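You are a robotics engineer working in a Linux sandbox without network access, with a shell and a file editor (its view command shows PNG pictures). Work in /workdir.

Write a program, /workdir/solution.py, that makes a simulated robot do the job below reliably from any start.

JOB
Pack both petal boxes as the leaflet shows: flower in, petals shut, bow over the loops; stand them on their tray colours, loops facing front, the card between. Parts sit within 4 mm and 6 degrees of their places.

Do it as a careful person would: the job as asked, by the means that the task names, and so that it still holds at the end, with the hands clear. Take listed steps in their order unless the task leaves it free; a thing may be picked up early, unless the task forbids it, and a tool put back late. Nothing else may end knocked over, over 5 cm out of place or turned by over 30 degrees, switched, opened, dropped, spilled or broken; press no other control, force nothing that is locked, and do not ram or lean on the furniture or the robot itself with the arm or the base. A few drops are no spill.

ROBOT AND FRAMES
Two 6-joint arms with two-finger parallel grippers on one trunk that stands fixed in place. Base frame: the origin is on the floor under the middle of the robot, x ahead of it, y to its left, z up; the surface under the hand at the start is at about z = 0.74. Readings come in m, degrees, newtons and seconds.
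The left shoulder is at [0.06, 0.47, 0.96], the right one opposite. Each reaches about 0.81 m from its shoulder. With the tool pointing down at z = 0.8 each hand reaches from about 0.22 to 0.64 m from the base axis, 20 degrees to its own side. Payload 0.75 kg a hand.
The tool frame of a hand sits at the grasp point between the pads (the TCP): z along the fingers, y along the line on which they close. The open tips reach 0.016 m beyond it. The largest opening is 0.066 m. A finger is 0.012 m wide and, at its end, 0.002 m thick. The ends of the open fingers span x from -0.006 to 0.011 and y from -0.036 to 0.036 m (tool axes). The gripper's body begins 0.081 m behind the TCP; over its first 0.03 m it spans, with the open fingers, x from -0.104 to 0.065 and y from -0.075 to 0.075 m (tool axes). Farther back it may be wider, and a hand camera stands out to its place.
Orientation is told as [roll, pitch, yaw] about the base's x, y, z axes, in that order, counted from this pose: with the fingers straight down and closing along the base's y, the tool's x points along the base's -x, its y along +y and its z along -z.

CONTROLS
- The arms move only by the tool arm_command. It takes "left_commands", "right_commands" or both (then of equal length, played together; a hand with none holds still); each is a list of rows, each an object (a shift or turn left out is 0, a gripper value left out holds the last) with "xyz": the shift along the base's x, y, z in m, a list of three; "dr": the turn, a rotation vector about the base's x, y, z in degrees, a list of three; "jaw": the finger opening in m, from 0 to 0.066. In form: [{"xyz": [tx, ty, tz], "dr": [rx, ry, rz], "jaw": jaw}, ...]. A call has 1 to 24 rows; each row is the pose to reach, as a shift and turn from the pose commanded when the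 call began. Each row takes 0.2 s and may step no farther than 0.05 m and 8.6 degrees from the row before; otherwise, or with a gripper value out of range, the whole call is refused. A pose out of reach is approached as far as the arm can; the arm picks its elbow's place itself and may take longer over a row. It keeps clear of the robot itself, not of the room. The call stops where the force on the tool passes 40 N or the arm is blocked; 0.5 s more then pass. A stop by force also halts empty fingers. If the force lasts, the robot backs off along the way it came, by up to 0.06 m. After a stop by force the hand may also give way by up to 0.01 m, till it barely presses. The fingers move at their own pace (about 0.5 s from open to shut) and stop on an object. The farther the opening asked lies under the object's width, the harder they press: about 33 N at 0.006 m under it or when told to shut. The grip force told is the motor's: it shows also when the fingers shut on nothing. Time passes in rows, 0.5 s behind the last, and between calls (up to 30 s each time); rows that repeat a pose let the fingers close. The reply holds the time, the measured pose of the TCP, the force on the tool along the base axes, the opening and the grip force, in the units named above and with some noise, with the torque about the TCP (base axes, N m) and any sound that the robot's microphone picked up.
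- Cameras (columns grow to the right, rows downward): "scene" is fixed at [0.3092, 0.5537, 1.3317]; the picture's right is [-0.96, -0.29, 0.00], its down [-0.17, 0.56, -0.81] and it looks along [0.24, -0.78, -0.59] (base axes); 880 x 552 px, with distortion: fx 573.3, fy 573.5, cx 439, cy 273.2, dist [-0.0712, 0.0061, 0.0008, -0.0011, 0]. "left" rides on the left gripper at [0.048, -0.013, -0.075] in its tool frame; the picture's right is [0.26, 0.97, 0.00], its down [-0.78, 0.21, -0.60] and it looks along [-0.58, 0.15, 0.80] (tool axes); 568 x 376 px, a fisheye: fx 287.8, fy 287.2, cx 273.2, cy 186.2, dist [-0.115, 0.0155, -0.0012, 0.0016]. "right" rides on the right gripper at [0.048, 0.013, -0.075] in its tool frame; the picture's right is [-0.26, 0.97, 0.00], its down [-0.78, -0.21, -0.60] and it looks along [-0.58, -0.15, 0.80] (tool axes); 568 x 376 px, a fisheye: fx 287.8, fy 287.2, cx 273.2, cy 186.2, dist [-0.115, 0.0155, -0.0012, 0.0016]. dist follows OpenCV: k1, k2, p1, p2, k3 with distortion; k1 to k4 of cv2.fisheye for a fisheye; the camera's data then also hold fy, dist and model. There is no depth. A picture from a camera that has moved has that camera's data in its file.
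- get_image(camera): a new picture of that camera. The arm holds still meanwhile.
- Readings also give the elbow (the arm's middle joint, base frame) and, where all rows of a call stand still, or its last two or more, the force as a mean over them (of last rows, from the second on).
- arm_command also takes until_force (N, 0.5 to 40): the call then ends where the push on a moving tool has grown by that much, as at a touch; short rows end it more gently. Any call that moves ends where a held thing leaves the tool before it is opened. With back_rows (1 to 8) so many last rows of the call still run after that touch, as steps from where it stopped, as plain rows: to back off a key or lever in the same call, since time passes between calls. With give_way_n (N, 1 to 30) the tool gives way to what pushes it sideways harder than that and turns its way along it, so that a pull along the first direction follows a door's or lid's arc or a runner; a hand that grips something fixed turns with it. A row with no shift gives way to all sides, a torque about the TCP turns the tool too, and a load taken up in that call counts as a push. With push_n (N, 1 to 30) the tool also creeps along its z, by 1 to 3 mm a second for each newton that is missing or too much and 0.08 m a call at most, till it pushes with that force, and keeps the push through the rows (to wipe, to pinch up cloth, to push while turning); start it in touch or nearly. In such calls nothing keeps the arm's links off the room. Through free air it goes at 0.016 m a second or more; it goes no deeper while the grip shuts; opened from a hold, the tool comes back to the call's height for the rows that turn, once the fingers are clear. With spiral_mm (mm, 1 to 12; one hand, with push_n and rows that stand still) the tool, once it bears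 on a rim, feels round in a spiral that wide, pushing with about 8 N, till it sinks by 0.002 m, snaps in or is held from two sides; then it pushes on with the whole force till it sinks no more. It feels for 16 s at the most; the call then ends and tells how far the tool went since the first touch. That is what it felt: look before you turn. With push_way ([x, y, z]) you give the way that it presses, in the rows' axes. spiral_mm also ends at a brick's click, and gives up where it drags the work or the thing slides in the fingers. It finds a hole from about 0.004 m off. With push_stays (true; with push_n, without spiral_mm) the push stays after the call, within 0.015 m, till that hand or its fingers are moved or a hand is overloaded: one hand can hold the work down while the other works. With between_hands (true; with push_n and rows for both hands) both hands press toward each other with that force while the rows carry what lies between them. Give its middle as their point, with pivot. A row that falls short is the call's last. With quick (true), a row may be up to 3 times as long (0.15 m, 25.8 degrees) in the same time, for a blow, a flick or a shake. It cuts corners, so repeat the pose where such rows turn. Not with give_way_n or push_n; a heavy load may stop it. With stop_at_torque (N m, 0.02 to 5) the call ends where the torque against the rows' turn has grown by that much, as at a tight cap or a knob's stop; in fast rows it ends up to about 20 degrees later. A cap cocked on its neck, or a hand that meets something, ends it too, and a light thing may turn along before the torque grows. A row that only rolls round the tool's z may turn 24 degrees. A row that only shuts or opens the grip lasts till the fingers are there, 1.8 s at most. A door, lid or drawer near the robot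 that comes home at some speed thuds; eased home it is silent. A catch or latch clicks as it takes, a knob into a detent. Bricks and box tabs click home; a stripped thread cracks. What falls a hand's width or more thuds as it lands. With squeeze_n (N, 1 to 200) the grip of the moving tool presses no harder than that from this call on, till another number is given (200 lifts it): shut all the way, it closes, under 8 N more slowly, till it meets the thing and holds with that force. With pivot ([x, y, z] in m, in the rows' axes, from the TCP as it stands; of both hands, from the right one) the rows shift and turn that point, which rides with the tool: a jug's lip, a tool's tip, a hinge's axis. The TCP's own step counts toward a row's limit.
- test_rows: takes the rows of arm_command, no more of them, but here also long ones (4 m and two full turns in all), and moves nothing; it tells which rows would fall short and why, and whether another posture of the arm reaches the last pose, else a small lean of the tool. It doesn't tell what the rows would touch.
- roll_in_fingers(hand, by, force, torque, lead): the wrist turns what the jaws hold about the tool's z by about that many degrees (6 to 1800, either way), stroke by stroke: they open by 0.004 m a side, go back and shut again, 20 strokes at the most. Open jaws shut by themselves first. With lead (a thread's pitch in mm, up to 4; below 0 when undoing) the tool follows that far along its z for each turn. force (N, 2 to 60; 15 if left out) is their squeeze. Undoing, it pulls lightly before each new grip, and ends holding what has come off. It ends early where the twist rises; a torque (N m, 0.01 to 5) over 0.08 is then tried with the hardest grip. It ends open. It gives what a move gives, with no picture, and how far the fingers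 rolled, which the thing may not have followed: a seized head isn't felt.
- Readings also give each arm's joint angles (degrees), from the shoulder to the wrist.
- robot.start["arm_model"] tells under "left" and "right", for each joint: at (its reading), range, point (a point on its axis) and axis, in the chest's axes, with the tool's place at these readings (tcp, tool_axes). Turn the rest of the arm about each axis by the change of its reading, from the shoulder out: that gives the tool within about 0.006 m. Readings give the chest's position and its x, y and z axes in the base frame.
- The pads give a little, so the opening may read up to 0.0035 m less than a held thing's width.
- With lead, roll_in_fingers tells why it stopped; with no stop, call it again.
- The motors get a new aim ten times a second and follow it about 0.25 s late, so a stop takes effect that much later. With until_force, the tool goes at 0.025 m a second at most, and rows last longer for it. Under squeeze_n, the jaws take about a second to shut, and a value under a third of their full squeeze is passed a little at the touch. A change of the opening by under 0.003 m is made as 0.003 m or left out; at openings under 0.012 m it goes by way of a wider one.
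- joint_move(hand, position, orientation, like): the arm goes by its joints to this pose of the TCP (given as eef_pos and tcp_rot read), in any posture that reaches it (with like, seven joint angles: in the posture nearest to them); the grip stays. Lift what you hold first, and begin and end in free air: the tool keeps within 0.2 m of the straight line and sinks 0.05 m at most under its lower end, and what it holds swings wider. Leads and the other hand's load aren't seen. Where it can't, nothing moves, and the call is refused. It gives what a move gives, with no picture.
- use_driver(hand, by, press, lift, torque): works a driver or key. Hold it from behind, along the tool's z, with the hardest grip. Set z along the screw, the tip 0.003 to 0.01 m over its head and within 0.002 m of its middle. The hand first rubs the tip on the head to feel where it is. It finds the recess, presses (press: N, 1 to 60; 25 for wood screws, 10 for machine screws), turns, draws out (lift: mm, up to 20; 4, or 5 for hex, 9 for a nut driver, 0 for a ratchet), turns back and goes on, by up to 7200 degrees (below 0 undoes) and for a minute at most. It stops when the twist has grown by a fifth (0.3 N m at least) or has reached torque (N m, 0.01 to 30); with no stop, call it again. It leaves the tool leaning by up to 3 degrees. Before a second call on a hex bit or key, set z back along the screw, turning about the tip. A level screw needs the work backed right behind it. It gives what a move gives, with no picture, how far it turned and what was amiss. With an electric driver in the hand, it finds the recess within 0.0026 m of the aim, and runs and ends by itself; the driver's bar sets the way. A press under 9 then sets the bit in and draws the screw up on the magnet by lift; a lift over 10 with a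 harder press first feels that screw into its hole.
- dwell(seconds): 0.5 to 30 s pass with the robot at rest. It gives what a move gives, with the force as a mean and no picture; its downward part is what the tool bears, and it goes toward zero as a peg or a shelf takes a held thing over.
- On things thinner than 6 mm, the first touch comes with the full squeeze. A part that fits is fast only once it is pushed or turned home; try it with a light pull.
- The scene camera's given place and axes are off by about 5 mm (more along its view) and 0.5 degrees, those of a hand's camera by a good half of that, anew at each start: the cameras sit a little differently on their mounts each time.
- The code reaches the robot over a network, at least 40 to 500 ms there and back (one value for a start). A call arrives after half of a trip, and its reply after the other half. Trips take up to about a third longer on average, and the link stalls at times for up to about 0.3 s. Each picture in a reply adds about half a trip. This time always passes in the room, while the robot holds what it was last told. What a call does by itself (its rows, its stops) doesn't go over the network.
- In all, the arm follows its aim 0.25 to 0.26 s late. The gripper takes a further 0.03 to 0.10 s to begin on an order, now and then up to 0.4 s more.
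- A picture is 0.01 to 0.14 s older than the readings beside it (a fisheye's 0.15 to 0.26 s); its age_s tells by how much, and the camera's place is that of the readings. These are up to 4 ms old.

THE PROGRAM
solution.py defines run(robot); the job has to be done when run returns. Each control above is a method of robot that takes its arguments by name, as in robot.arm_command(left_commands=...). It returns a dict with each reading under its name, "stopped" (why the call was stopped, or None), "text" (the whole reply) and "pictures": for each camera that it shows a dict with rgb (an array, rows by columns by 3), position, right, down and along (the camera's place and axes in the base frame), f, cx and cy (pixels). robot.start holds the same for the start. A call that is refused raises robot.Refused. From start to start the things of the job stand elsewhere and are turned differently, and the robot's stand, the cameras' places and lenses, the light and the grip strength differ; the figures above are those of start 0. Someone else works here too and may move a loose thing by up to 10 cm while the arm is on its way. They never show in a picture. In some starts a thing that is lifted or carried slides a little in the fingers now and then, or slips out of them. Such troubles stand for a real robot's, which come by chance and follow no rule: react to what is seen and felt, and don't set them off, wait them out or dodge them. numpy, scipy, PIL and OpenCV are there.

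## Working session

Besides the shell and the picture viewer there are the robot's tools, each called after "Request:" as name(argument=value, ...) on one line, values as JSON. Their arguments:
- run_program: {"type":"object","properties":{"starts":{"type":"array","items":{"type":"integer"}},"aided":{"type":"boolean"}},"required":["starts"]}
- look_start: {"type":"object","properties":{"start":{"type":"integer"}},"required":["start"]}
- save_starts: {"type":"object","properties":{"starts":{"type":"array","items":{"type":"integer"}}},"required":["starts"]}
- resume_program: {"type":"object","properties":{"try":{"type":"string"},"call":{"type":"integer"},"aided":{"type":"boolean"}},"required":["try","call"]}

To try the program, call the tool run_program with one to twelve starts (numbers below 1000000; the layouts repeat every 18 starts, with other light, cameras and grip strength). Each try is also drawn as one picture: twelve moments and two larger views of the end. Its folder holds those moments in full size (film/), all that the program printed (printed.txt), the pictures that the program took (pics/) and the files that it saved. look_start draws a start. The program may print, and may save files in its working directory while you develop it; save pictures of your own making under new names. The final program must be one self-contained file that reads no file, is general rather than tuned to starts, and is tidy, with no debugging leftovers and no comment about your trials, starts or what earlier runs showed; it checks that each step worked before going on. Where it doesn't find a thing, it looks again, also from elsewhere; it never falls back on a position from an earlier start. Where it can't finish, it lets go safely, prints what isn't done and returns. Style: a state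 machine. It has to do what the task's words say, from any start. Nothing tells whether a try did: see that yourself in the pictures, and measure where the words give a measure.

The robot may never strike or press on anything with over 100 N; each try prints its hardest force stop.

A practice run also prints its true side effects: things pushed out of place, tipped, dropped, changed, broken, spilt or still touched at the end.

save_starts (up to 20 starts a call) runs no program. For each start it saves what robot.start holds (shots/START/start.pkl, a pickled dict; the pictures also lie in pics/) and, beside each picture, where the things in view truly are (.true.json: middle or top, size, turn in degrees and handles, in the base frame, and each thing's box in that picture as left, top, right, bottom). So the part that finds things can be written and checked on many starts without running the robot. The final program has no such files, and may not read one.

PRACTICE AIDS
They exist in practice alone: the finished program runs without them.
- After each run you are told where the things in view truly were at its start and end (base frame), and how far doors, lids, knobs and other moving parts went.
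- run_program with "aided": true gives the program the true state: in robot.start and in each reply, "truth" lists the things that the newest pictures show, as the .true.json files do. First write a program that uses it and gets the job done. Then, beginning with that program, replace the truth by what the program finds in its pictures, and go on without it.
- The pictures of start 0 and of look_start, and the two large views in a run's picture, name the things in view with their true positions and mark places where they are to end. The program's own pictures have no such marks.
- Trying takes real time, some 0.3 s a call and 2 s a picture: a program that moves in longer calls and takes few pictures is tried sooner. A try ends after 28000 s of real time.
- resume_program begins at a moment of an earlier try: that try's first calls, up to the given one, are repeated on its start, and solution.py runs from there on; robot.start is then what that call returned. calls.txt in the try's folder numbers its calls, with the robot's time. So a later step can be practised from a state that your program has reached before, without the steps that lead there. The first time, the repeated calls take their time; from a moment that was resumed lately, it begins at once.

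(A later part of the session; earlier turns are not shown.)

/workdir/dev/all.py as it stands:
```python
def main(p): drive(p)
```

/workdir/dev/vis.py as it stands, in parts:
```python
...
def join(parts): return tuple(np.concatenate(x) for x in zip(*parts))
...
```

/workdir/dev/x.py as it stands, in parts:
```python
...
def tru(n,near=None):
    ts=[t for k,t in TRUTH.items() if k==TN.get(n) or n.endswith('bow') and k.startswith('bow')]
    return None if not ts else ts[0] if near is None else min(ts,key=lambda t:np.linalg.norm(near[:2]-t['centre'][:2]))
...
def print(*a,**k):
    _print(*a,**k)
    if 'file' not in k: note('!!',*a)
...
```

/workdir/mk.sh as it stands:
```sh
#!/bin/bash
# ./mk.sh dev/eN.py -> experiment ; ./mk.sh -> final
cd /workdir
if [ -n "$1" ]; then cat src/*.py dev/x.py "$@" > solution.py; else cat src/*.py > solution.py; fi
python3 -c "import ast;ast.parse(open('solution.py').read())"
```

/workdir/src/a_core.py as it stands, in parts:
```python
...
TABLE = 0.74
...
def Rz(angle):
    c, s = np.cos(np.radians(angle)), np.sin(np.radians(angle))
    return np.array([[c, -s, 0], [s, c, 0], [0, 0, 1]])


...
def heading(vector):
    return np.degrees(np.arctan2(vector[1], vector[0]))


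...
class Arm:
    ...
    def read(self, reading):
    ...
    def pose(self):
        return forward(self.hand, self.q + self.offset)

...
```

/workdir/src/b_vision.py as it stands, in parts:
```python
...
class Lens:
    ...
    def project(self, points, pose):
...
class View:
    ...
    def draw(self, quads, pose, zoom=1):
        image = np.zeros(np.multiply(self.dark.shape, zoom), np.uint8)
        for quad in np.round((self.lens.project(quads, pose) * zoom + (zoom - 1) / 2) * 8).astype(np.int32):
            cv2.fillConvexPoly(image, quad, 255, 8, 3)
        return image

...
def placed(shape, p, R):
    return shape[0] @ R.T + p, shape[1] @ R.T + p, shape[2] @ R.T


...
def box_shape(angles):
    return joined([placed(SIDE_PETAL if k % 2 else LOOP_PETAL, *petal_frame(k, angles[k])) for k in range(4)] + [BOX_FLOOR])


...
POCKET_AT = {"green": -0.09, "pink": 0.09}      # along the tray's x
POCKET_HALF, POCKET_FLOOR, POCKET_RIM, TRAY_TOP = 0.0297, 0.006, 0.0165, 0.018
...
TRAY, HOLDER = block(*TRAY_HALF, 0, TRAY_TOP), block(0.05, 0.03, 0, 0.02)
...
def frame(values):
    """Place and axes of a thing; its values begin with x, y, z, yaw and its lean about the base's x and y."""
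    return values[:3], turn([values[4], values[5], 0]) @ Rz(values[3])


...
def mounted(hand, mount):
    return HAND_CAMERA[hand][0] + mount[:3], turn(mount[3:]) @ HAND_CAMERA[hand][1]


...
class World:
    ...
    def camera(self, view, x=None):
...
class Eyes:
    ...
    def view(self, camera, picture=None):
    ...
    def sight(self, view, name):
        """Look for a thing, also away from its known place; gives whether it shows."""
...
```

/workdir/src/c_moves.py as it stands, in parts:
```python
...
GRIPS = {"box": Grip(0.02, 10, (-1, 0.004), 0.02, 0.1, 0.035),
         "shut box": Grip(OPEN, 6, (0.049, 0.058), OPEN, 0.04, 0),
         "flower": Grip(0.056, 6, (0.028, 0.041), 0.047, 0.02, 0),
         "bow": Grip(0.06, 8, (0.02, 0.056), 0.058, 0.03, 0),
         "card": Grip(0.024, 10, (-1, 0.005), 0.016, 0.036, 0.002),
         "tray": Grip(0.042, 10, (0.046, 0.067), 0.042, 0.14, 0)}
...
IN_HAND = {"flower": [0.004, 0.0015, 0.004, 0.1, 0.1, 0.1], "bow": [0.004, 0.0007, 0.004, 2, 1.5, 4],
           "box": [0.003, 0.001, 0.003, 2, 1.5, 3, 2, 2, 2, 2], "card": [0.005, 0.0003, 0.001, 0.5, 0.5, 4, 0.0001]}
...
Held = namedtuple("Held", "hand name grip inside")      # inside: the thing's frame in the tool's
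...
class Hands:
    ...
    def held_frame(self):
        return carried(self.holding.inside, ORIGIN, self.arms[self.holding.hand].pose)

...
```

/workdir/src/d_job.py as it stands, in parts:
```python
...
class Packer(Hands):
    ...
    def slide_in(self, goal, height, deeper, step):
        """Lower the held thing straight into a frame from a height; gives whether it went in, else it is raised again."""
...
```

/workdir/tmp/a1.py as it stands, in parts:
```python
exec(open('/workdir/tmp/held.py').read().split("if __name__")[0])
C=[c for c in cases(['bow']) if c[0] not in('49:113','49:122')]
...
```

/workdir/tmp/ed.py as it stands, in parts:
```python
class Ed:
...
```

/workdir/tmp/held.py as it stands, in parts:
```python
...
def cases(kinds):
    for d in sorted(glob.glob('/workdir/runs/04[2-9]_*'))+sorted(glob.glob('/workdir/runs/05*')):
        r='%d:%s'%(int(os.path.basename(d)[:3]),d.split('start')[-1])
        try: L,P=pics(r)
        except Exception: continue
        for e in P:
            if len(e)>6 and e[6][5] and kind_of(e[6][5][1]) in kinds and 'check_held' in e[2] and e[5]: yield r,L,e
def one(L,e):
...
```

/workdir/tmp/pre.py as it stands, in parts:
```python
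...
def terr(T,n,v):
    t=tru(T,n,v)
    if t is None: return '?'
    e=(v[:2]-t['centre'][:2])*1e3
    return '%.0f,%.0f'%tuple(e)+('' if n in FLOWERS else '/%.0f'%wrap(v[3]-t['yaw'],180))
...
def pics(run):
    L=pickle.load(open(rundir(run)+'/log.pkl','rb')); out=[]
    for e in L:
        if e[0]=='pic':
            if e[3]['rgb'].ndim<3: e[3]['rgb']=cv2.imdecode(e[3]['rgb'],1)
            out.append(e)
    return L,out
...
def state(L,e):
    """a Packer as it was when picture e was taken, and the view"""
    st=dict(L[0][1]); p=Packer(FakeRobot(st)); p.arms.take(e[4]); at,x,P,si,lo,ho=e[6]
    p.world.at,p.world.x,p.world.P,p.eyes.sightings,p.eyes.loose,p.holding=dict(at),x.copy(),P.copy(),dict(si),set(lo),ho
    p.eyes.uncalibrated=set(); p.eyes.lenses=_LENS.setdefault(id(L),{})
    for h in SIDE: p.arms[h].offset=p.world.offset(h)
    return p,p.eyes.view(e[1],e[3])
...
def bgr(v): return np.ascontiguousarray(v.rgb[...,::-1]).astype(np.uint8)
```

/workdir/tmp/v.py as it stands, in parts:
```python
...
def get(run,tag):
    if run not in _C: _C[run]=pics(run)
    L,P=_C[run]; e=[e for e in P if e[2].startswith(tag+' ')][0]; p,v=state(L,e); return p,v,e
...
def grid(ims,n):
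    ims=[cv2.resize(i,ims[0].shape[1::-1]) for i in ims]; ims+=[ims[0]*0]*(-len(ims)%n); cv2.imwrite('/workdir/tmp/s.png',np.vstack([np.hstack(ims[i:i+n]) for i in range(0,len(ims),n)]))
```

```bash
cd /workdir && cat dev/x.py; cat tmp/held.py; cat tmp/v.py; ls runs | tail -20
```

```text
# ---- development harness
import pickle,traceback,time,sys
np.set_printoptions(precision=2,suppress=True,linewidth=200)
LOG=[]; TRUTH={}; MISS=[]
TN={'green box':'green favour box','pink box':'pink favour box','tray':'wooden favour tray','rose':'yellow wax rose','peony':'purple wax peony','card':'greeting card'}
def _truth(r):
    bows=[t for t in r.get('truth',[]) or [] if t['name']=='ribbon bow']
    for t in r.get('truth',[]) or []:
        if t['name']!='ribbon bow': TRUTH[t['name']]=t
    if len(bows)==2: TRUTH['bow0'],TRUTH['bow1']=bows
    elif bows:
        t=bows[0]; ks=[k for k in TRUTH if k.startswith('bow')]; d=[np.linalg.norm(np.array(TRUTH[k]['centre'])-t['centre']) for k in ks]
        TRUTH[ks[int(np.argmin(d))] if len(ks)==2 or (d and min(d)<0.01) else 'bow%d'%len(ks)]=t
class Spy:
    def __init__(s,robot):
        s.r=robot; s.start=robot.start; s.Refused=robot.Refused; s.last=robot.start; s.n=0; _truth(robot.start); s.p=None
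        LOG.append(('start',{k:v for k,v in robot.start.items() if k!='text'}))
    def __getattr__(s,name):
        f=getattr(s.r,name)
        def call(**kw):
            r=f(**kw); s.n+=1; _truth(r)
            if name=='get_image':
                pic=dict(r['pictures'][kw['camera']]); pic['rgb']=cv2.imencode('.jpg',pic['rgb'],[1,97,cv2.IMWRITE_JPEG_SAMPLING_FACTOR,cv2.IMWRITE_JPEG_SAMPLING_FACTOR_444])[1]
                w=s.p.world; LOG.append(('pic',kw['camera'],'c%d %s'%(s.n,sys._getframe(2).f_code.co_name),pic,{k:v for k,v in s.last.items() if k not in('pictures','text','truth')},dict(TRUTH),(dict(w.at),w.x.copy(),w.P.copy(),dict(s.p.eyes.sightings),set(s.p.eyes.loose),s.p.holding and tuple(s.p.holding[:2])+(tuple(s.p.holding[2]),s.p.holding[3]))))
            elif 'left_eef_pos' in r:
                s.last=r; LOG.append(('move',{k:v for k,v in r.items() if k not in('pictures','text')},name,kw,s.n))
                extra={k:v for k,v in r.items() if k not in s.start and 'allow a turn' not in k and 'mean force' not in k and k not in('truth','stopped')}
                if extra or r['stopped']: note('  call',s.n,'stopped',r['stopped'],extra)
            return r
        return call
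def note(*a): print(*a,file=open('notes.txt','a'))
def tru(n,near=None):
    ts=[t for k,t in TRUTH.items() if k==TN.get(n) or n.endswith('bow') and k.startswith('bow')]
    return None if not ts else ts[0] if near is None else min(ts,key=lambda t:np.linalg.norm(near[:2]-t['centre'][:2]))
def petals(col):
    x=TRUTH[col+' favour box']; out=[None]*4
    for n in ('left','right','front loop','back loop'):
        t=TRUTH.get(f'{col} box {n} petal')
        if t: out[int(round((heading(np.subtract(t['pivot'],x['centre']))-x['yaw'])/90))%4]=t['now']
    return out
def tinfo(n,v):
    t=tru(n,v)
    if t is None: return ''
    return 'true %s yaw %.1f tilt %.1f %s'%(np.round(np.multiply(t['centre'],1e3)).astype(int),t['yaw'],t.get('tilt',0),petals(n.split()[0]) if 'box' in n else '')
def watch(p):
    spy=p.robot; spy.p=p; acc=p.eyes.accept; fit=p.world.fit
    def fit2(view,name,start,reaches):
        f=fit(view,name,start,reaches); v=f.x[p.world.at[name]]
        if sys._getframe(2).f_code.co_name!='take_in' and sys._getframe(3).f_code.co_name!='take_in':
            note(f'  c{spy.n} {view.camera[0]} {name}: fit {f.fitting*100:.0f} sight {f.in_sight*100:.0f} sur {f.surprise:.0f}',np.round(np.r_[v[:3]*1e3,v[3:]],1),tinfo(name,v))
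        return f
    p.world.fit=fit2
    play=p.arms.play
    def play2(plans,free=True,**o):
        r=play(plans,free,**o)
        for h,pl in plans.items(): MISS.append((spy.n,h,free,len(pl),tip_of(p.arms[h].pose)-tip_of(forward(h,pl[-1][0])),p.arms[h].q+p.arms[h].offset-pl[-1][0]))
        return r
    p.arms.play=play2
JOB=[None]
def dump(p,tag):
    d={k:v for k,v in p.__dict__.items() if k not in('robot','arms','eyes','world','last_view','holding')}
    j=JOB[0]; enc=lambda t:(t.state.name,t.colour)
    pickle.dump((d,p.world.at,p.world.x,p.world.P,p.eyes.sightings,p.eyes.loose,p.eyes.wood,{h:(a.command,a.learnt) for h,a in p.arms.arm.items()},dict(TRUTH),p.robot.n,(enc(j.task),[enc(t) for t in j.done]),p.eyes.fallen),open('s%d.pkl'%p.robot.n,'wb'))
    note('== call',p.robot.n,'t %.0f'%p.robot.last['time_s'],'real %.0f'%(time.time()-T0),tag)
def undump(p,fn):
    D=pickle.load(open(fn,'rb'))
    d,p.world.at,p.world.x,p.world.P,p.eyes.sightings,p.eyes.loose,p.eyes.wood,A,T,p.robot.n=D[:10]; p.__dict__.update(d); p.holding=None
    TRUTH.update(T); p.eyes.uncalibrated=set(); p.eyes.fallen=D[11] if len(D)>11 else set()
    for h in A: p.arms[h].command,p.arms[h].learnt=A[h]; p.arms[h].offset=p.world.offset(h)
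    if len(D)>10: dec=lambda t:Task(State[t[0]],t[1]); JOB[0].task=dec(D[10][0]); JOB[0].done=set(map(dec,D[10][1]))
T0=time.time(); _print=print
def print(*a,**k):
    _print(*a,**k)
    if 'file' not in k: note('!!',*a)
def verdict():
    try:
        t=TRUTH['wooden favour tray']; R=Rz(t['yaw']); rel=lambda x,o:np.round((np.subtract(x['centre'],o)@R)[:2]*1e3).astype(int).tolist()
        out=['tray %s %d'%(t['centre'][:2],t['yaw'])]
        for c,f in FLOWER_OF.items():
            b=TRUTH[c+' favour box']; fl=TRUTH[TN[f]]; bw=tru('bow',np.array(b['centre']))
            out.append('%s %s z%d yaw %d tilt %d %s fl %s z%d t%d bow %s z%d y%d t%d'%(c[0],rel(b,t['centre']+R@[POCKET_AT[c],0,0]),b['centre'][2]*1e3-740,wrap(b['yaw']-t['yaw']-90,180),b['tilt'],petals(c),rel(fl,b['centre']),round((fl['centre'][2]-b['centre'][2])*1e3),fl['tilt'],rel(bw,b['centre']),round((bw['centre'][2]-b['centre'][2])*1e3),wrap(bw['yaw']-b['yaw'],180),bw['tilt']))
        k=TRUTH['greeting card']; out.append('card %s z%d y%d t%d'%(rel(k,t['centre']),round(k['centre'][2]*1e3-740),wrap(k['yaw']-t['yaw'],180),k['tilt']))
        return ' | '.join(out)
    except Exception as e: return repr(e)
def drive(p,until=None,most=5):
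    j=JOB[0]
    while j.task.state is not State.END and j.task!=until and sum(j.failures.values())<most:
        t=j.task; j.step(); dump(p,'%s %s -> %s'%(t.state.name,t.colour or '',j.task.state.name))
    p.eyes.view('scene'); note('END',verdict())
def run(robot):
    JOB[0]=Job(Spy(robot)); p=JOB[0].packer; watch(p)
    try: main(p)
    except Exception: note(traceback.format_exc()); _print(traceback.format_exc()[-400:])
    finally: pickle.dump(LOG,open('log.pkl','wb')); pickle.dump(MISS,open('miss.pkl','wb'))
def peek(p,tag,cam='scene'):
    if cam: p.eyes.view(cam)
    t=TRUTH['wooden favour tray']
    note(tag,'t %.0f'%p.robot.last['time_s'],'tray',t['centre'][:2],t['yaw'],*[(c[0],TRUTH[c+' favour box']['yaw'],petals(c)) for c in ('green','pink')])
def petals_as(col,yaw):
    x=TRUTH[col+' favour box']; out=[None]*4
    for n in ('left','right','front loop','back loop'):
        t=TRUTH.get(f'{col} box {n} petal')
        if t: out[int(round((heading(np.subtract(t['pivot'],x['centre']))-yaw)/90))%4]=t['now']
    return out
_sp=Packer.side_petals
def _sp2(p,colour):
    r=_sp(p,colour); v=p.world[colour+' box']; h=p.hand_of(colour)
    if TRUTH:
        t=TRUTH['wooden favour tray']; b=TRUTH[colour+' favour box']
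        note('  G c%d t%.0f'%(p.robot.n,p.robot.last['time_s']),colour[0],np.round(r,1),'true',petals_as(colour,v[3]),'yaw',b['yaw'],'%.1f'%v[3],'tray',t['centre'][:2],t['yaw'],'hand',np.round(p.arms[h].pose[0]*1e3,1),'card',TRUTH.get('greeting card',{}).get('tilt'),'fl',np.round(np.subtract(TRUTH[TN[FLOWER_OF[colour]]]['centre'],b['centre'])[:2]*1e3))
    else: note('  G c%d'%p.robot.n,colour[0],np.round(r,1))
    return r
Packer.side_petals=_sp2
exec(open('/workdir/tmp/v.py').read())
import os
def cases(kinds):
    for d in sorted(glob.glob('/workdir/runs/04[2-9]_*'))+sorted(glob.glob('/workdir/runs/05*')):
        r='%d:%s'%(int(os.path.basename(d)[:3]),d.split('start')[-1])
        try: L,P=pics(r)
        except Exception: continue
        for e in P:
            if len(e)>6 and e[6][5] and kind_of(e[6][5][1]) in kinds and 'check_held' in e[2] and e[5]: yield r,L,e
def one(L,e):
    p,v=state(L,e); p.holding=Held(p.holding[0],p.holding[1],GRIPS['card'],p.holding[-1]); n=p.holding.name; k=kind_of(n); p.eyes.view=lambda h:v
    T=e[5]; hf=p.held_frame()
    host='tray' if k=='card' else min(('green box','pink box'),key=lambda b:np.linalg.norm(p.world[b][:2]-hf[0][:2]))
    if k=='card': p.eyes.loose.discard('tray')
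    if k=='flower': p.world.loosen(host,[0.001,0.001,0.0005,1,0.5,0.5,4,4,4,4])
    F=[]; f0=p.world.fit
    def f1(*a): F.append(f0(*a)); return F[-1]
    p.world.fit=f1
    ok=p.check_held(*([] if k=='box' else [host])); q,R=p.held_frame(); t=tru(T,n,q); th=tru(T,host,q)
    if k=='box': th=tru(T,'tray',q); host='tray'
    c=q+R[:,2]*{'card':0.025,'bow':0.006,'box':0,'flower':0.015 if n=='rose' else 0.0107}[k]
    err=((c-p.world[host][:3]*[1,1,0])-(np.array(t['centre'])-np.array(th['centre'])*[1,1,0]))*1e3
    tool=p.arms[p.holding.hand].pose[1]; A=Rz(heading(tool[:,1])+90)
    return ok,err@A,np.degrees(np.arccos(R[2,2])),t['tilt'],wrap(heading(R[:,0])-p.world[host][3]-t['yaw']+th['yaw'],90),[int(f.fitting*100) for f in F],int(F[-1].in_sight*100),p,v
if __name__=='__main__':
    for r,L,e in cases(sys.argv[1].split(',')):
        o=one(L,e); print(r,e[2].split()[0],e[6][5][1][:6],o[0],np.round(o[1],1),'tilt %.1f/%d yaw %.1f'%o[2:5],o[5],o[6])
exec(open('/workdir/tmp/pre.py').read())
_C={}
def get(run,tag):
    if run not in _C: _C[run]=pics(run)
    L,P=_C[run]; e=[e for e in P if e[2].startswith(tag+' ')][0]; p,v=state(L,e); return p,v,e
def draw(im,v,n,val,pose,col=(0,0,255)):
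    for s in looks_of(n,val,pose[0]).values():
        m=v.draw(s[0],pose,1)>127; cv2.drawContours(im,cv2.findContours(m.astype(np.uint8),cv2.RETR_LIST,cv2.CHAIN_APPROX_NONE)[0],-1,col,1)
def grid(ims,n):
    ims=[cv2.resize(i,ims[0].shape[1::-1]) for i in ims]; ims+=[ims[0]*0]*(-len(ims)%n); cv2.imwrite('/workdir/tmp/s.png',np.vstack([np.hstack(ims[i:i+n]) for i in range(0,len(ims),n)]))
040_start9
041_start9
042_start108
042_start109
042_start110
043_start108
043_start109
043_start110
043_start111
044_start111
045_start111
046_start111
047_start111
048_start111
049_start112
049_start113
049_start114
049_start115
049_start116
049_start122
```

```bash
cd /workdir && python3 tmp/held.py box 2>&1 | grep -v '^42' | tail -30; grep -n "check_held" -A18 tmp/src_0930/c_moves.py | head -50
```

```text
43:109 c792 green  True [-3.7 -0.2  1. ] tilt 1.9/0 yaw -0.3 [72] 41
43:109 c808 pink b True [-2.7 -0.3  0.5] tilt 2.4/0 yaw -0.2 [57] 43
43:111 c366 green  True [-2.2 -0.3  1.1] tilt 2.6/0 yaw -0.5 [78] 45
43:111 c383 pink b True [-3.   1.4  1. ] tilt 2.1/0 yaw -1.0 [73] 48
49:114 c242 green  True [-5.5  0.1  2.2] tilt 2.6/0 yaw 1.4 [82] 45
49:114 c260 pink b True [-1.9  1.8  0.9] tilt 2.0/1 yaw -0.3 [75] 44
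49:115 c213 green  True [-3.6  0.1  1.1] tilt 2.3/0 yaw 0.2 [80] 47
49:115 c233 pink b True [-1.7  0.4  1.5] tilt 2.3/0 yaw 0.1 [78] 42
49:116 c307 green  True [-3.7 -0.3  1.1] tilt 1.9/0 yaw -0.4 [67] 47
49:116 c321 pink b True [-4.2 -0.6  2. ] tilt 2.8/0 yaw -0.7 [76] 43
301:    def check_held(self, *others):
302-        """Note how the thing sits in the fingers, and look at others; gives those of them that show."""
303-        hand, name = self.holding[:2]
304-        self.feel_held()
305-        kind, view = kind_of(name), self.eyes.view(hand)
306-        seen = [other for other in others if self.eyes.sight(view, other)]
307-        self.expect(name, self.held_frame(), [0.003] * 3 + [0.1 if kind == "flower" else 3] * 3 + [2], [0.0] if kind == "card" else None)
308-        fit = self.world.fit(view, name, self.world[name], (24, 16, 10, 6, 4, 3))
309-        if fit.fitting < 0.5 or fit.in_sight < 0.2:
310-            raise Trouble(f"the {name} does not show in the fingers")
311-        camera, (at, axes) = self.world.camera(view, fit.x), mounted(hand, self.world[hand + " mount"])
312-        self.holding = self.holding._replace(inside=carried(frame(fit.x[self.world.at[name]]), camera, (at, axes)))
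313-        return seen
314-
315-    def carry(self, goal):
316-        """Lift the held thing and bring it over its goal."""
317-        hand, name = self.holding[:2]
318-        route = self.route(hand, name, self.arms[hand].pose, self.pose_for(goal))
319-        if route is None:
```

```bash
cd /workdir && cat > tmp/h2.py <<'E'
import sys; sys.argv=['x']
src=open('/workdir/tmp/held.py').read().replace("if __name__=='__main__':","if 0:"); exec(src)
C=[c for c in cases(['box']) if not c[0].startswith('42')]
for pri in ([0.003, 0.001, 0.003, 2, 1.5, 3, 2, 2, 2, 2],[0.003, 0.001, 0.003, 2, 0.3, 0.3, 2, 2, 2, 2],[0.0015, 0.0005, 0.003, 1, 0.3, 0.3, 4, 2, 4, 2]):
    IN_HAND['box']=pri; E=[]
    for r,L,e in C:
        o=one(L,e); E.append(np.r_[o[1],o[2],o[4],o[5][-1]])
    E=np.array(E); print(pri,'\n',E.mean(0),E.std(0))
# without check
E=[]
for r,L,e in C:
    p,v=state(L,e); p.holding=Held(p.holding[0],p.holding[1],GRIPS['card'],p.holding[-1]); n=p.holding.name; T=e[5]
    q,R=p.held_frame(); t=tru(T,n,q); th=tru(T,'tray',q)
    err=((q-p.world['tray'][:3]*[1,1,0])-(np.array(t['centre'])-np.array(th['centre'])*[1,1,0]))*1e3
    tool=p.arms[p.holding.hand].pose[1]; A=Rz(heading(tool[:,1])+90); E.append(err@A)
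    print(r,np.round(err@A,1),petals_of(T,n) if 'petals_of' in globals() else '',p.world[n][6:], [ (k.split()[2],x['now']) for k,x in T.items() if k.startswith(n) and 'now' in x])
E=np.array(E); print(E.mean(0),E.std(0))
E
python3 tmp/h2.py
```

```text
[0.003, 0.001, 0.003, 2, 1.5, 3, 2, 2, 2, 2] 
 [-3.22  0.2   1.24  2.3  -0.19 73.8 ] [1.08 0.76 0.48 0.31 0.62 6.93]
[0.003, 0.001, 0.003, 2, 0.3, 0.3, 2, 2, 2, 2] 
 [-2.24  0.16  0.06  0.22 -0.3  63.2 ] [2.03 0.71 0.48 0.11 0.73 9.79]
[0.0015, 0.0005, 0.003, 1, 0.3, 0.3, 4, 2, 4, 2] 
 [-1.48  0.17  0.52  0.21 -0.26 62.1 ] [ 2.16  0.7   0.59  0.1   0.6  12.26]
43:109 [-2.5 -0.9 -0.6]  [0. 0. 0. 0.] [('front', -0.0), ('left', -0.0), ('right', -0.0), ('back', -0.0)]
43:109 [ 0.6 -0.8 -0.5]  [0. 0. 0. 0.] [('front', -0.0), ('back', -0.0), ('right', -0.0), ('left', -0.0)]
43:111 [ 1.4 -0.  -0. ]  [0. 0. 0. 0.] [('front', -0.0), ('left', -0.0), ('right', -0.0), ('back', -0.0)]
43:111 [ 0.4  0.6 -0.6]  [0. 0. 0. 0.] [('right', -0.0), ('back', -0.0), ('front', -0.0), ('left', -0.0)]
49:114 [-2.7 -0.3  0.1]  [0. 0. 0. 0.] [('back', -0.0), ('right', -0.0), ('front', -0.0), ('left', -0.0)]
49:114 [ 2.2  1.5 -0.1]  [0. 0. 0. 0.] [('front', -0.0), ('right', -0.0), ('left', -0.0), ('back', -0.0)]
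49:115 [-2.   0.  -1.1]  [0. 0. 0. 0.] [('front', -0.0), ('left', -0.0), ('right', -0.0), ('back', -0.0)]
49:115 [ 1.4 -0.5 -0.7]  [0. 0. 0. 0.] [('right', -0.0), ('back', -0.0), ('front', -0.0), ('left', -0.0)]
49:116 [-0.8 -0.5 -0.7]  [0. 0. 0. 0.] [('front', -0.0), ('left', -0.0), ('back', -0.0), ('right', -0.0)]
49:116 [-1.  -0.5  0. ]  [0. 0. 0. 0.] [('left', -0.0), ('back', -0.0), ('front', -0.0), ('right', -0.0)]
[-0.29 -0.14 -0.41] [1.66 0.69 0.38]
```

```bash
cd /workdir && cat > tmp/h3.py <<'E'
import sys; sys.argv=['x']
src=open('/workdir/tmp/held.py').read().replace("if __name__=='__main__':","if 0:"); exec(src)
C=[c for c in cases(['box']) if not c[0].startswith('42')]
ims=[]
for r,L,e in C[4:8]:
    o=one(L,e); p,v=o[-2:]; n=p.holding.name; hand=p.holding.hand
    im=bgr(v) if 1 else None
    pose=mounted(hand,p.world[hand+' mount'])
    for ins,col in ((p.holding.inside,(0,0,255)),(e[6][5][-1],(255,0,0))):
        m=v.draw(placed(box_shape([0,0,0,0]),*ins)[0],pose,1)>127; cv2.drawContours(im,cv2.findContours(m.astype(np.uint8),cv2.RETR_LIST,cv2.CHAIN_APPROX_NONE)[0],-1,col,1)
    ims.append(im)
grid(ims,2)
E
python3 tmp/h3.py; grep -n "def bgr" -A3 tmp/*.py | head
```

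```text
tmp/pre.py:40:def bgr(v): return np.ascontiguousarray(v.rgb[...,::-1]).astype(np.uint8)
```

View /workdir/tmp/s.png

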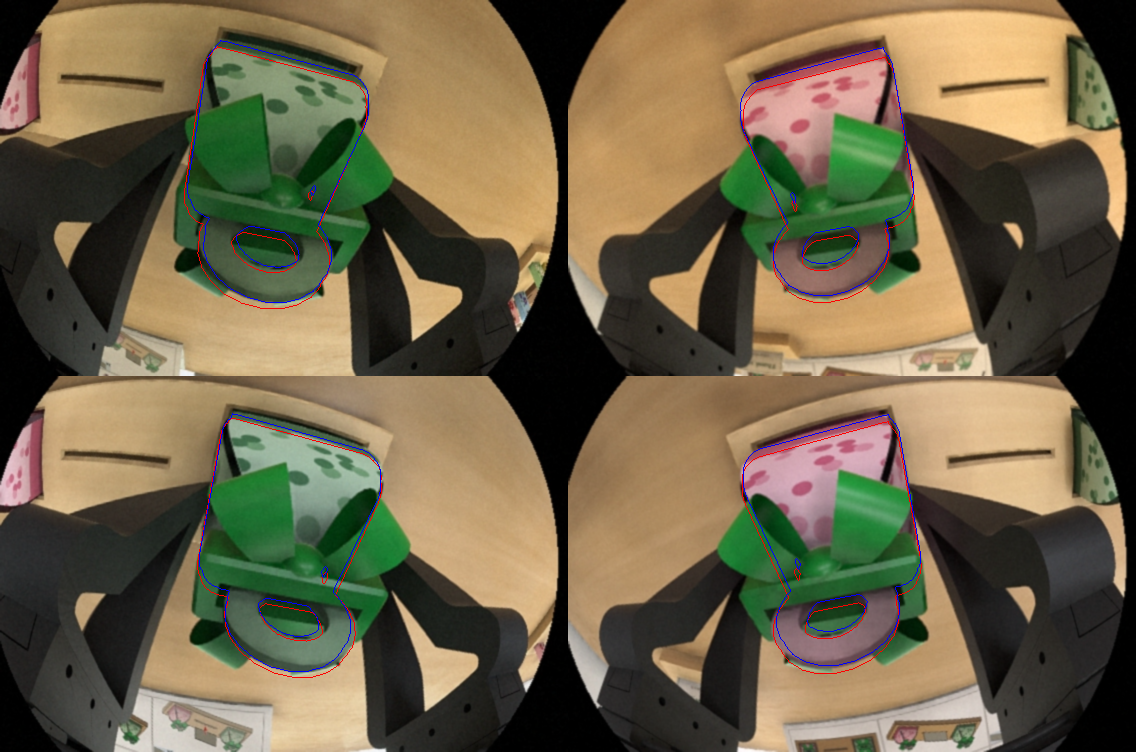

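```bash
cd /workdir && cat > tmp/h4.py <<'E'
import sys; sys.argv=['x']
src=open('/workdir/tmp/held.py').read().replace("if __name__=='__main__':","if 0:"); exec(src)
C=[c for c in cases(['box']) if not c[0].startswith('42')]
for r,L,e in C:
    n=e[6][5][1]; c=n.split()[0]; call=int(e[2].split()[0][1:]); out=[]
    T={}
    for m in L:
        if m[0]=='move' and m[1].get('truth'):
            for t in m[1]['truth']: T[t['name']]=t
            if call-5<=m[4]<=call+5 and c+' favour box' in T:
                t=T['wooden favour tray']; b=T[c+' favour box']; d=(np.array(b['centre'])-t['centre']-Rz(t['yaw'])@[POCKET_AT[c],0,0])*1e3
                out.append('%d:%s'%(m[4]-call,np.round(np.r_[d[:2],b['centre'][2]*1e3-746]).astype(int).tolist()))
    print(r,n[0],e[6][5][0][0],' '.join(out))
E
python3 tmp/h4.py
```

```text
43:109 g l -4:[0, -1, 0] -3:[0, -1, 0] -2:[0, -1, 1] -1:[-2, -1, 22] 1:[-2, 0, 16] 2:[-2, 0, 16] 3:[-3, -1, 16] 4:[-2, -1, 0] 5:[-2, -1, 0]
43:109 p r -5:[1, 0, 0] -4:[1, 0, 0] -3:[1, 0, 0] -2:[0, 0, 0] -1:[0, 0, 21] 1:[-3, 1, 16] 2:[-3, 0, 17] 3:[-3, 1, 16] 4:[0, 0, 0] 5:[0, 0, 0]
43:111 g l -4:[0, 0, 0] -3:[0, 0, 0] -2:[1, 0, 0] -1:[2, 0, 22] 1:[-2, 1, 16] 2:[-3, 1, 16] 3:[-2, 0, 17] 4:[-2, 0, 15] 5:[-2, 0, 0]
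43:111 p r -5:[0, 0, 0] -4:[0, 0, 0] -3:[0, 0, 0] -2:[0, 1, 1] -1:[1, 0, 22] 1:[-2, 0, 16] 2:[-1, 1, 0] 3:[-1, 1, 0] 4:[-1, 1, 0]
49:114 g l -4:[1, 0, 0] -3:[1, 0, 0] -2:[2, 0, 1] -1:[1, -1, 22] 1:[-1, 0, 22] 2:[-4, 2, 12] 3:[-3, 0, 15] 4:[-1, 0, 0] 5:[0, 0, 0]
49:114 p r -5:[-1, 1, 0] -4:[-1, 1, 0] -3:[-1, 1, 0] -2:[-1, 0, 1] -1:[-1, 2, 22] 1:[-5, 2, 22] 2:[-6, 2, 16] 3:[-5, 0, 14] 4:[-6, 1, 16] 5:[-3, 1, 0]
49:115 g l -5:[0, 0, 0] -4:[0, 0, 0] -3:[0, 0, 0] -2:[-1, -1, 1] -1:[-3, 0, 22] 1:[-3, 1, 22] 2:[-4, 0, 16] 3:[-4, 1, 14] 4:[-3, 0, 16] 5:[-5, 0, 14]
49:115 p r -5:[1, 0, 0] -4:[1, 0, 0] -3:[1, 0, 0] -2:[0, 0, 0] -1:[0, 0, 22] 1:[-2, 0, 22] 2:[-2, 0, 14] 3:[-1, 1, 0] 4:[-1, 1, 0] 5:[-1, 1, 0]
49:116 g l -5:[0, 0, 0] -4:[0, 0, 0] -3:[0, 0, 0] -2:[1, 0, 1] -1:[0, -1, 22] 1:[-2, 0, 21] 2:[-3, 0, 14] 3:[0, -1, 0] 4:[0, -1, 0] 5:[0, -1, 0]
49:116 p r -4:[0, 1, 0] -3:[0, 1, 0] -2:[0, 1, 0] -1:[-2, 0, 22] 1:[-5, 0, 21] 2:[-5, 0, 14] 3:[-6, 0, 13] 4:[-6, 1, 14] 5:[-4, 0, 14]
```

```bash
cd /workdir && cat tmp/camtruth.py; cat tmp/pre.py; cat > tmp/h5.py <<'E'
import sys; sys.argv=['x']
src=open('/workdir/tmp/held.py').read().replace("if __name__=='__main__':","if 0:"); exec(src)
C=[c for c in cases(['box']) if not c[0].startswith('42')]
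ims=[]
for r,L,e in C[6:8]:
    P=[m for m in L if m[0]=='pic']; prev=P[[m is e for m in P].index(True)-1]
    for ee in (prev,e):
        p,v=state(L,ee); n=e[6][5][1]; im=bgr(v); pose=p.world.camera(v)
        if ee is prev: p.eyes.sight(v,n); pose=p.world.camera(v); draw(im,v,n,p.world[n],pose)
        else:
            m=v.draw(placed(box_shape([0,0,0,0]),*e[6][5][-1])[0],mounted(v.camera,p.world[v.camera+' mount']),1)>127; cv2.drawContours(im,cv2.findContours(m.astype(np.uint8),cv2.RETR_LIST,cv2.CHAIN_APPROX_NONE)[0],-1,(0,0,255),1)
        for q in placed(TRAY,*frame(p.world['tray']))[1]:
            if q[2]>TABLE+0.017: cv2.circle(im,tuple(v.lens.project(q,pose).round().astype(int).tolist()),1,(255,0,0),-1)
        draw(im,v,'tray',p.world['tray'],pose,(255,0,0)); ims.append(im)
grid(ims,2)
E
python3 tmp/h5.py
```

```text
exec(open('/workdir/tmp/v.py').read())
def tvals(T,n,est):
    t=tru(T,n,est)
    if t is None or t.get('tilt',0)>1: return None
    k=kind_of(n); c=np.array(t['centre'],float); v=est.copy(); yaw=est[3]+wrap(t['yaw']-est[3],180)
    if k=='flower' or k=='card' or np.linalg.norm(c[:2]-est[:2])>0.02: return None
    z={'tray':c[2]-0.009,'bow':c[2]-0.006,'box':c[2]}[k]
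    if abs(z-TABLE)<0.0015: z=TABLE
    elif k=='bow': return None
    v[:6]=[c[0],c[1],z,yaw,0,0]; sp=[0.0003,0.0003,0.0001 if z==TABLE or abs(z-0.746)<1e-4 else 0.0004,0.3,0.1,0.1]
    if k=='box':
        if t['tilt']: sp[4:6]=0.8,0.8
        col=n.split()[0]; got=0
        for m in ('left','right','front loop','back loop'):
            u=T.get(f'{col} box {m} petal')
            if u: v[6+int(round((heading(np.subtract(u['pivot'],c))-yaw)/90))%4]=u['now']; got+=1
        sp+=[0.3 if got==4 else 2]*4
    return v,sp
def analyse(r):
    L,P=pics(r); out=[]
    for e in P:
        if e[1]=='scene': continue
        p,v=state(L,e); w=p.world; h=e[1]; est=w.offset(h); cam0=w.camera(v); mount=w[h+' mount']
        w.put(h,est,[1.5]*6); w.put(h+' bend',np.zeros(6),[1e-3]*6); w.put(h+' mount',mount,[1e-6]*3+[1e-3]*3); w.put('wobble',np.zeros(6),[1e-6]*3+[1e-3]*3)
        names=[]; todo=[]
        for n in THINGS:
            if not p.eyes.sightings[n] or (p.holding and p.holding[1]==n): continue
            tv=tvals(e[5],n,w[n])
            if tv is None: continue
            d=(tv[0][:3]-cam0[0]); 
            if d@cam0[1][:,2]<0.4*np.linalg.norm(d) or np.linalg.norm(d)>0.45: continue
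            todo.append((np.linalg.norm(d),n,tv))
        for _,n,tv in sorted(todo,key=lambda a:a[0]):
            w.put(n,*tv)
            try: f=w.fit(v,n,tv[0],(24,16,10,6,4,3,3))
            except Exception: continue
            if f.fitting>0.75 and f.in_sight>0.4 and f.surprise<40: w.x,w.P=f.x,f.P; names.append(n)
        if not names: continue
        off=w.offset(h); A=forward(h,v.q+est); B=forward(h,v.q+off); i=w.at[h]; C=w.P[np.ix_(i,i)]
        J=np.transpose([np.r_[(forward(h,v.q+off+1e-3*k)[0]-B[0])*1e3,B[1].T@turn_of(forward(h,v.q+off+1e-3*k)[1]@B[1].T)]/1e-3 for k in np.eye(6)])
        out.append(dict(tag=e[2],hand=h,q=v.q,est=est,off=off,C=C,names=names,dp=(A[0]-B[0])*1e3,dr=B[1].T@turn_of(A[1]@B[1].T),sig=np.sqrt(np.diag(J@C@J.T)),mount=mount))
    return out
if __name__=='__main__':
    for r in sys.argv[1:]:
        o=analyse(r); pickle.dump(o,open('/workdir/tmp/ct_%s.pkl'%r.replace(':','_'),'wb'))
import sys,pickle,time,glob; sys.path.insert(0,'/workdir/dev')
for _f in sorted(glob.glob('/workdir/src/*.py')): exec(compile(open(_f).read(),_f,'exec'))
np.set_printoptions(precision=2,suppress=True,linewidth=200)
from sheet import sheet,rundir
TN={'green box':'green favour box','pink box':'pink favour box','tray':'wooden favour tray','rose':'yellow wax rose','peony':'purple wax peony','card':'greeting card'}
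def tru(T,n,near):
    ts=[t for k,t in T.items() if k==TN.get(n) or n.endswith('bow') and k.startswith('bow')]
    return min(ts,key=lambda t:np.linalg.norm(near[:2]-t['centre'][:2])) if ts else None
def terr(T,n,v):
    t=tru(T,n,v)
    if t is None: return '?'
    e=(v[:2]-t['centre'][:2])*1e3
    return '%.0f,%.0f'%tuple(e)+('' if n in FLOWERS else '/%.0f'%wrap(v[3]-t['yaw'],180))
class FakeRobot:
    def __init__(s,start): s.start=start
def crop(v,n,val,pose,size=240,pad=1.35):
    shapes=looks_of(n,val,pose[0]); uv=np.vstack([v.lens.project(s[1],pose) for s in shapes.values()]); c=(uv.min(0)+uv.max(0))/2; r=max(np.ptp(uv,axis=0).max()/2*pad,8); k=size/2/r
    M=np.array([[k,0,size/2-k*c[0]],[0,k,size/2-k*c[1]]]); im=cv2.warpAffine(np.ascontiguousarray(v.rgb[...,::-1]).astype(np.uint8),M,(size,size),flags=cv2.INTER_CUBIC)
    for s in shapes.values():
        m=cv2.warpAffine(v.draw(s[0],pose,4),np.array([[k/4,0,M[0,2]-k*.375],[0,k/4,M[1,2]-k*.375]]),(size,size))>127
        cv2.drawContours(im,cv2.findContours(m.astype(np.uint8),cv2.RETR_LIST,cv2.CHAIN_APPROX_NONE)[0],-1,(0,0,255),1)
    return im
def pics(run):
    L=pickle.load(open(rundir(run)+'/log.pkl','rb')); out=[]
    for e in L:
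        if e[0]=='pic':
            if e[3]['rgb'].ndim<3: e[3]['rgb']=cv2.imdecode(e[3]['rgb'],1)
            out.append(e)
    return L,out
_LENS={}
def state(L,e):
    """a Packer as it was when picture e was taken, and the view"""
    st=dict(L[0][1]); p=Packer(FakeRobot(st)); p.arms.take(e[4]); at,x,P,si,lo,ho=e[6]
    p.world.at,p.world.x,p.world.P,p.eyes.sightings,p.eyes.loose,p.holding=dict(at),x.copy(),P.copy(),dict(si),set(lo),ho
    p.eyes.uncalibrated=set(); p.eyes.lenses=_LENS.setdefault(id(L),{})
    for h in SIDE: p.arms[h].offset=p.world.offset(h)
    return p,p.eyes.view(e[1],e[3])
PAL=np.array([(90,140,190),(150,230,150),(200,170,250),(40,110,20),(110,30,200),(160,30,110),(0,220,230),(0,200,0),(220,220,220)],np.uint8)
def classes(v): k=PAL[v.kind]; k[v.dark]=0; return k
def bgr(v): return np.ascontiguousarray(v.rgb[...,::-1]).astype(np.uint8)
```

View /workdir/tmp/s.png

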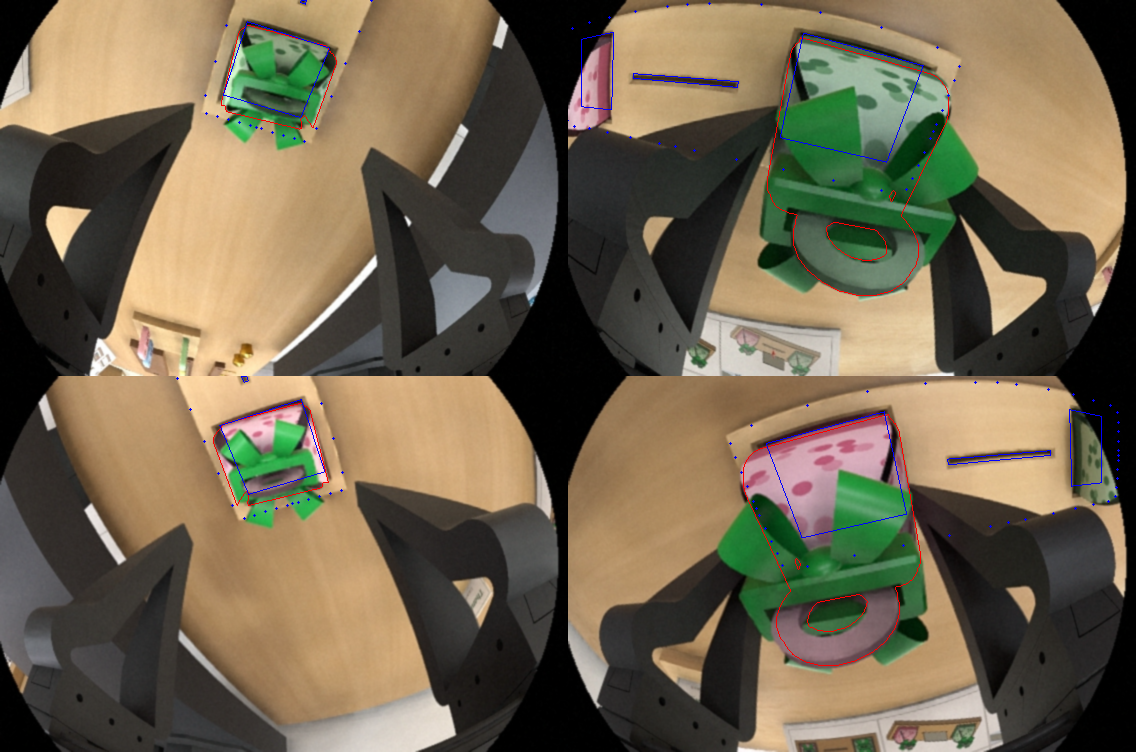

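```bash
cd /workdir && cat > /tmp/e.py <<'E'
exec(open('/workdir/tmp/ed.py').read())
e=Ed('b_vision.py')
e('lowest = TABLE + TRAY_TOP + 0.002 if kind == "box" and start[6:].mean() < 40 and not view.in_hand else -np.inf',
  'lowest = start[2] + 0.014 if kind == "box" and start[6:].mean() < 40 else -np.inf      # its foot is hidden or in shade')
E
python3 /tmp/e.py; sed -i 's/^# without check/raise SystemExit/' tmp/h2.py; python3 tmp/h2.py; cat tmp/ed.py
```

```text
[0.003, 0.001, 0.003, 2, 1.5, 3, 2, 2, 2, 2] 
 [-0.63  0.09  0.89  0.7  -0.22 70.1 ] [1.47 0.72 0.49 0.37 0.68 5.65]
[0.003, 0.001, 0.003, 2, 0.3, 0.3, 2, 2, 2, 2] 
 [-0.55  0.08  0.71  0.22 -0.11 69.8 ] [1.51 0.73 0.4  0.08 0.73 7.41]
[0.0015, 0.0005, 0.003, 1, 0.3, 0.3, 4, 2, 4, 2] 
 [-0.53  0.1   0.8   0.22 -0.21 70.8 ] [1.62 0.68 0.42 0.08 0.6  7.77]
class Ed:
    def __init__(s,fn): s.fn='/workdir/src/'+fn; s.s=open(s.fn).read()
    def __call__(s,a,b):
        assert s.s.count(a)==1,(s.s.count(a),a)
        s.s=s.s.replace(a,b); open(s.fn,'w').write(s.s)
    def between(s,a,b,new):
        i=s.s.index(a); j=s.s.index(b,i+1) if b else len(s.s)
        s.s=s.s[:i]+new+s.s[j:]; open(s.fn,'w').write(s.s)
```

```bash
cd /workdir && cat > /tmp/e.py <<'E'
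exec(open('/workdir/tmp/ed.py').read())
e=Ed('d_job.py')
e('if self.slide_in((floor, Rz(turned)), 0.016, 0.001, 0.003):','if self.slide_in((floor, Rz(turned)), 0.019, 0.001, 0.003):')
E
python3 /tmp/e.py; cat > tmp/k1.py <<'E'
exec(open('/workdir/tmp/v.py').read())
for r in ('49:112','49:113','49:114','49:115','49:116','49:122','43:111'):
    L,P=pics(r); out=[]
    for e in P:
        tag=e[2].split()[1]
        if tag in('survey','wake') and int(e[2].split()[0][1:])<40 or (tag=='look' and 'card' in e[6][4] and len(e[6][4])<=2):
            p,v=state(L,e); F=[]; f0=p.world.fit
            def f1(*a): F.append(f0(*a)); return F[-1]
            p.world.fit=f1
            ok=p.eyes.sight(v,'card')
            if ok or tag=='look': out.append('%s%s:%s %s %s'%(tag[0],e[1][0],ok and terr(e[5],'card',p.world['card']),F and int(F[-1].fitting*100),F and int(F[-1].in_sight*100)))
    print(r,' | '.join(out))
E
python3 tmp/k1.py
```

```text
49:112 ss:9,-1/2 100 100 | sl:7,-2/-1 94 100 | sl:8,-3/-1 93 100 | sr:5,-4/-1 99 100 | sr:4,-4/-0 100 100
49:113 ss:3,-4/-1 96 100 | sl:4,-0/-1 92 100 | sr:6,-1/0 96 84 | sr:4,-1/-0 93 100 | sr:4,-0/-0 93 100
49:114 ss:20,8/-0 89 100 | sl:18,6/-1 93 100 | sl:18,6/-2 78 100 | sr:7,-2/-1 95 100 | sr:5,-4/-1 99 86 | sr:3,-5/-0 96 100 | lr:False 0 4 | ll:False 0 0 | ll:False 0 0 | lr:False 0 75 | lr:False 47 100 | lr:False 54 100 | ll:False 0 0 | lr:0,-8/-1 89 100 | lr:0,-12/-0 100 100
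49:115 ss:12,1/-1 98 100 | sl:12,-1/-0 96 32 | sl:7,-0/-0 97 80 | sl:6,1/-1 92 100 | sr:4,-2/-0 96 88 | sr:5,0/-0 99 100 | sr:2,1/-0 97 100 | lr:False 100 20 | ll:False 0 0 | ll:False 0 0 | lr:1,0/0 100 35 | lr:False 95 12 | lr:False 41 2 | ll:False 0 0 | lr:1,-0/0 92 100 | lr:-0,2/1 83 100
49:116 ss:13,-11/-2 94 100 | sl:11,-10/-2 99 67 | sl:8,-6/-1 81 100 | sl:6,-4/-0 90 100 | sr:3,-3/-1 96 100 | sr:2,-2/-1 97 100 | sr:1,-2/-1 84 100 | lr:-0,-3/-1 98 35 | ll:False 0 0 | ll:False 0 0 | lr:False 0 29 | lr:-0,-3/-1 93 39 | lr:-0,-2/-1 80 39 | ll:False 0 0 | lr:-0,-2/-1 89 100
49:122 ss:6,-3/-0 96 100 | sl:5,-2/-1 90 79 | sl:3,0/-1 86 100 | sr:5,1/-0 97 100 | sr:5,1/1 91 100 | sr:4,1/1 88 100
43:111 ss:-2,-30/-4 94 100 | sl:2,-11/-3 89 100 | sr:2,-5/-2 97 100 | sr:1,-4/-1 95 100 | sr:-1,-3/-2 79 100 | lr:False 0 0 | ll:False 0 0 | ll:False 0 0 | lr:-0,-4/-1 96 37 | lr:-0,-4/-1 95 34 | lr:False 93 24 | ll:False 0 0 | lr:-0,-3/-1 82 100
```

```bash
cd /workdir && ./mk.sh dev/all.py
```

```text
(no output)
```

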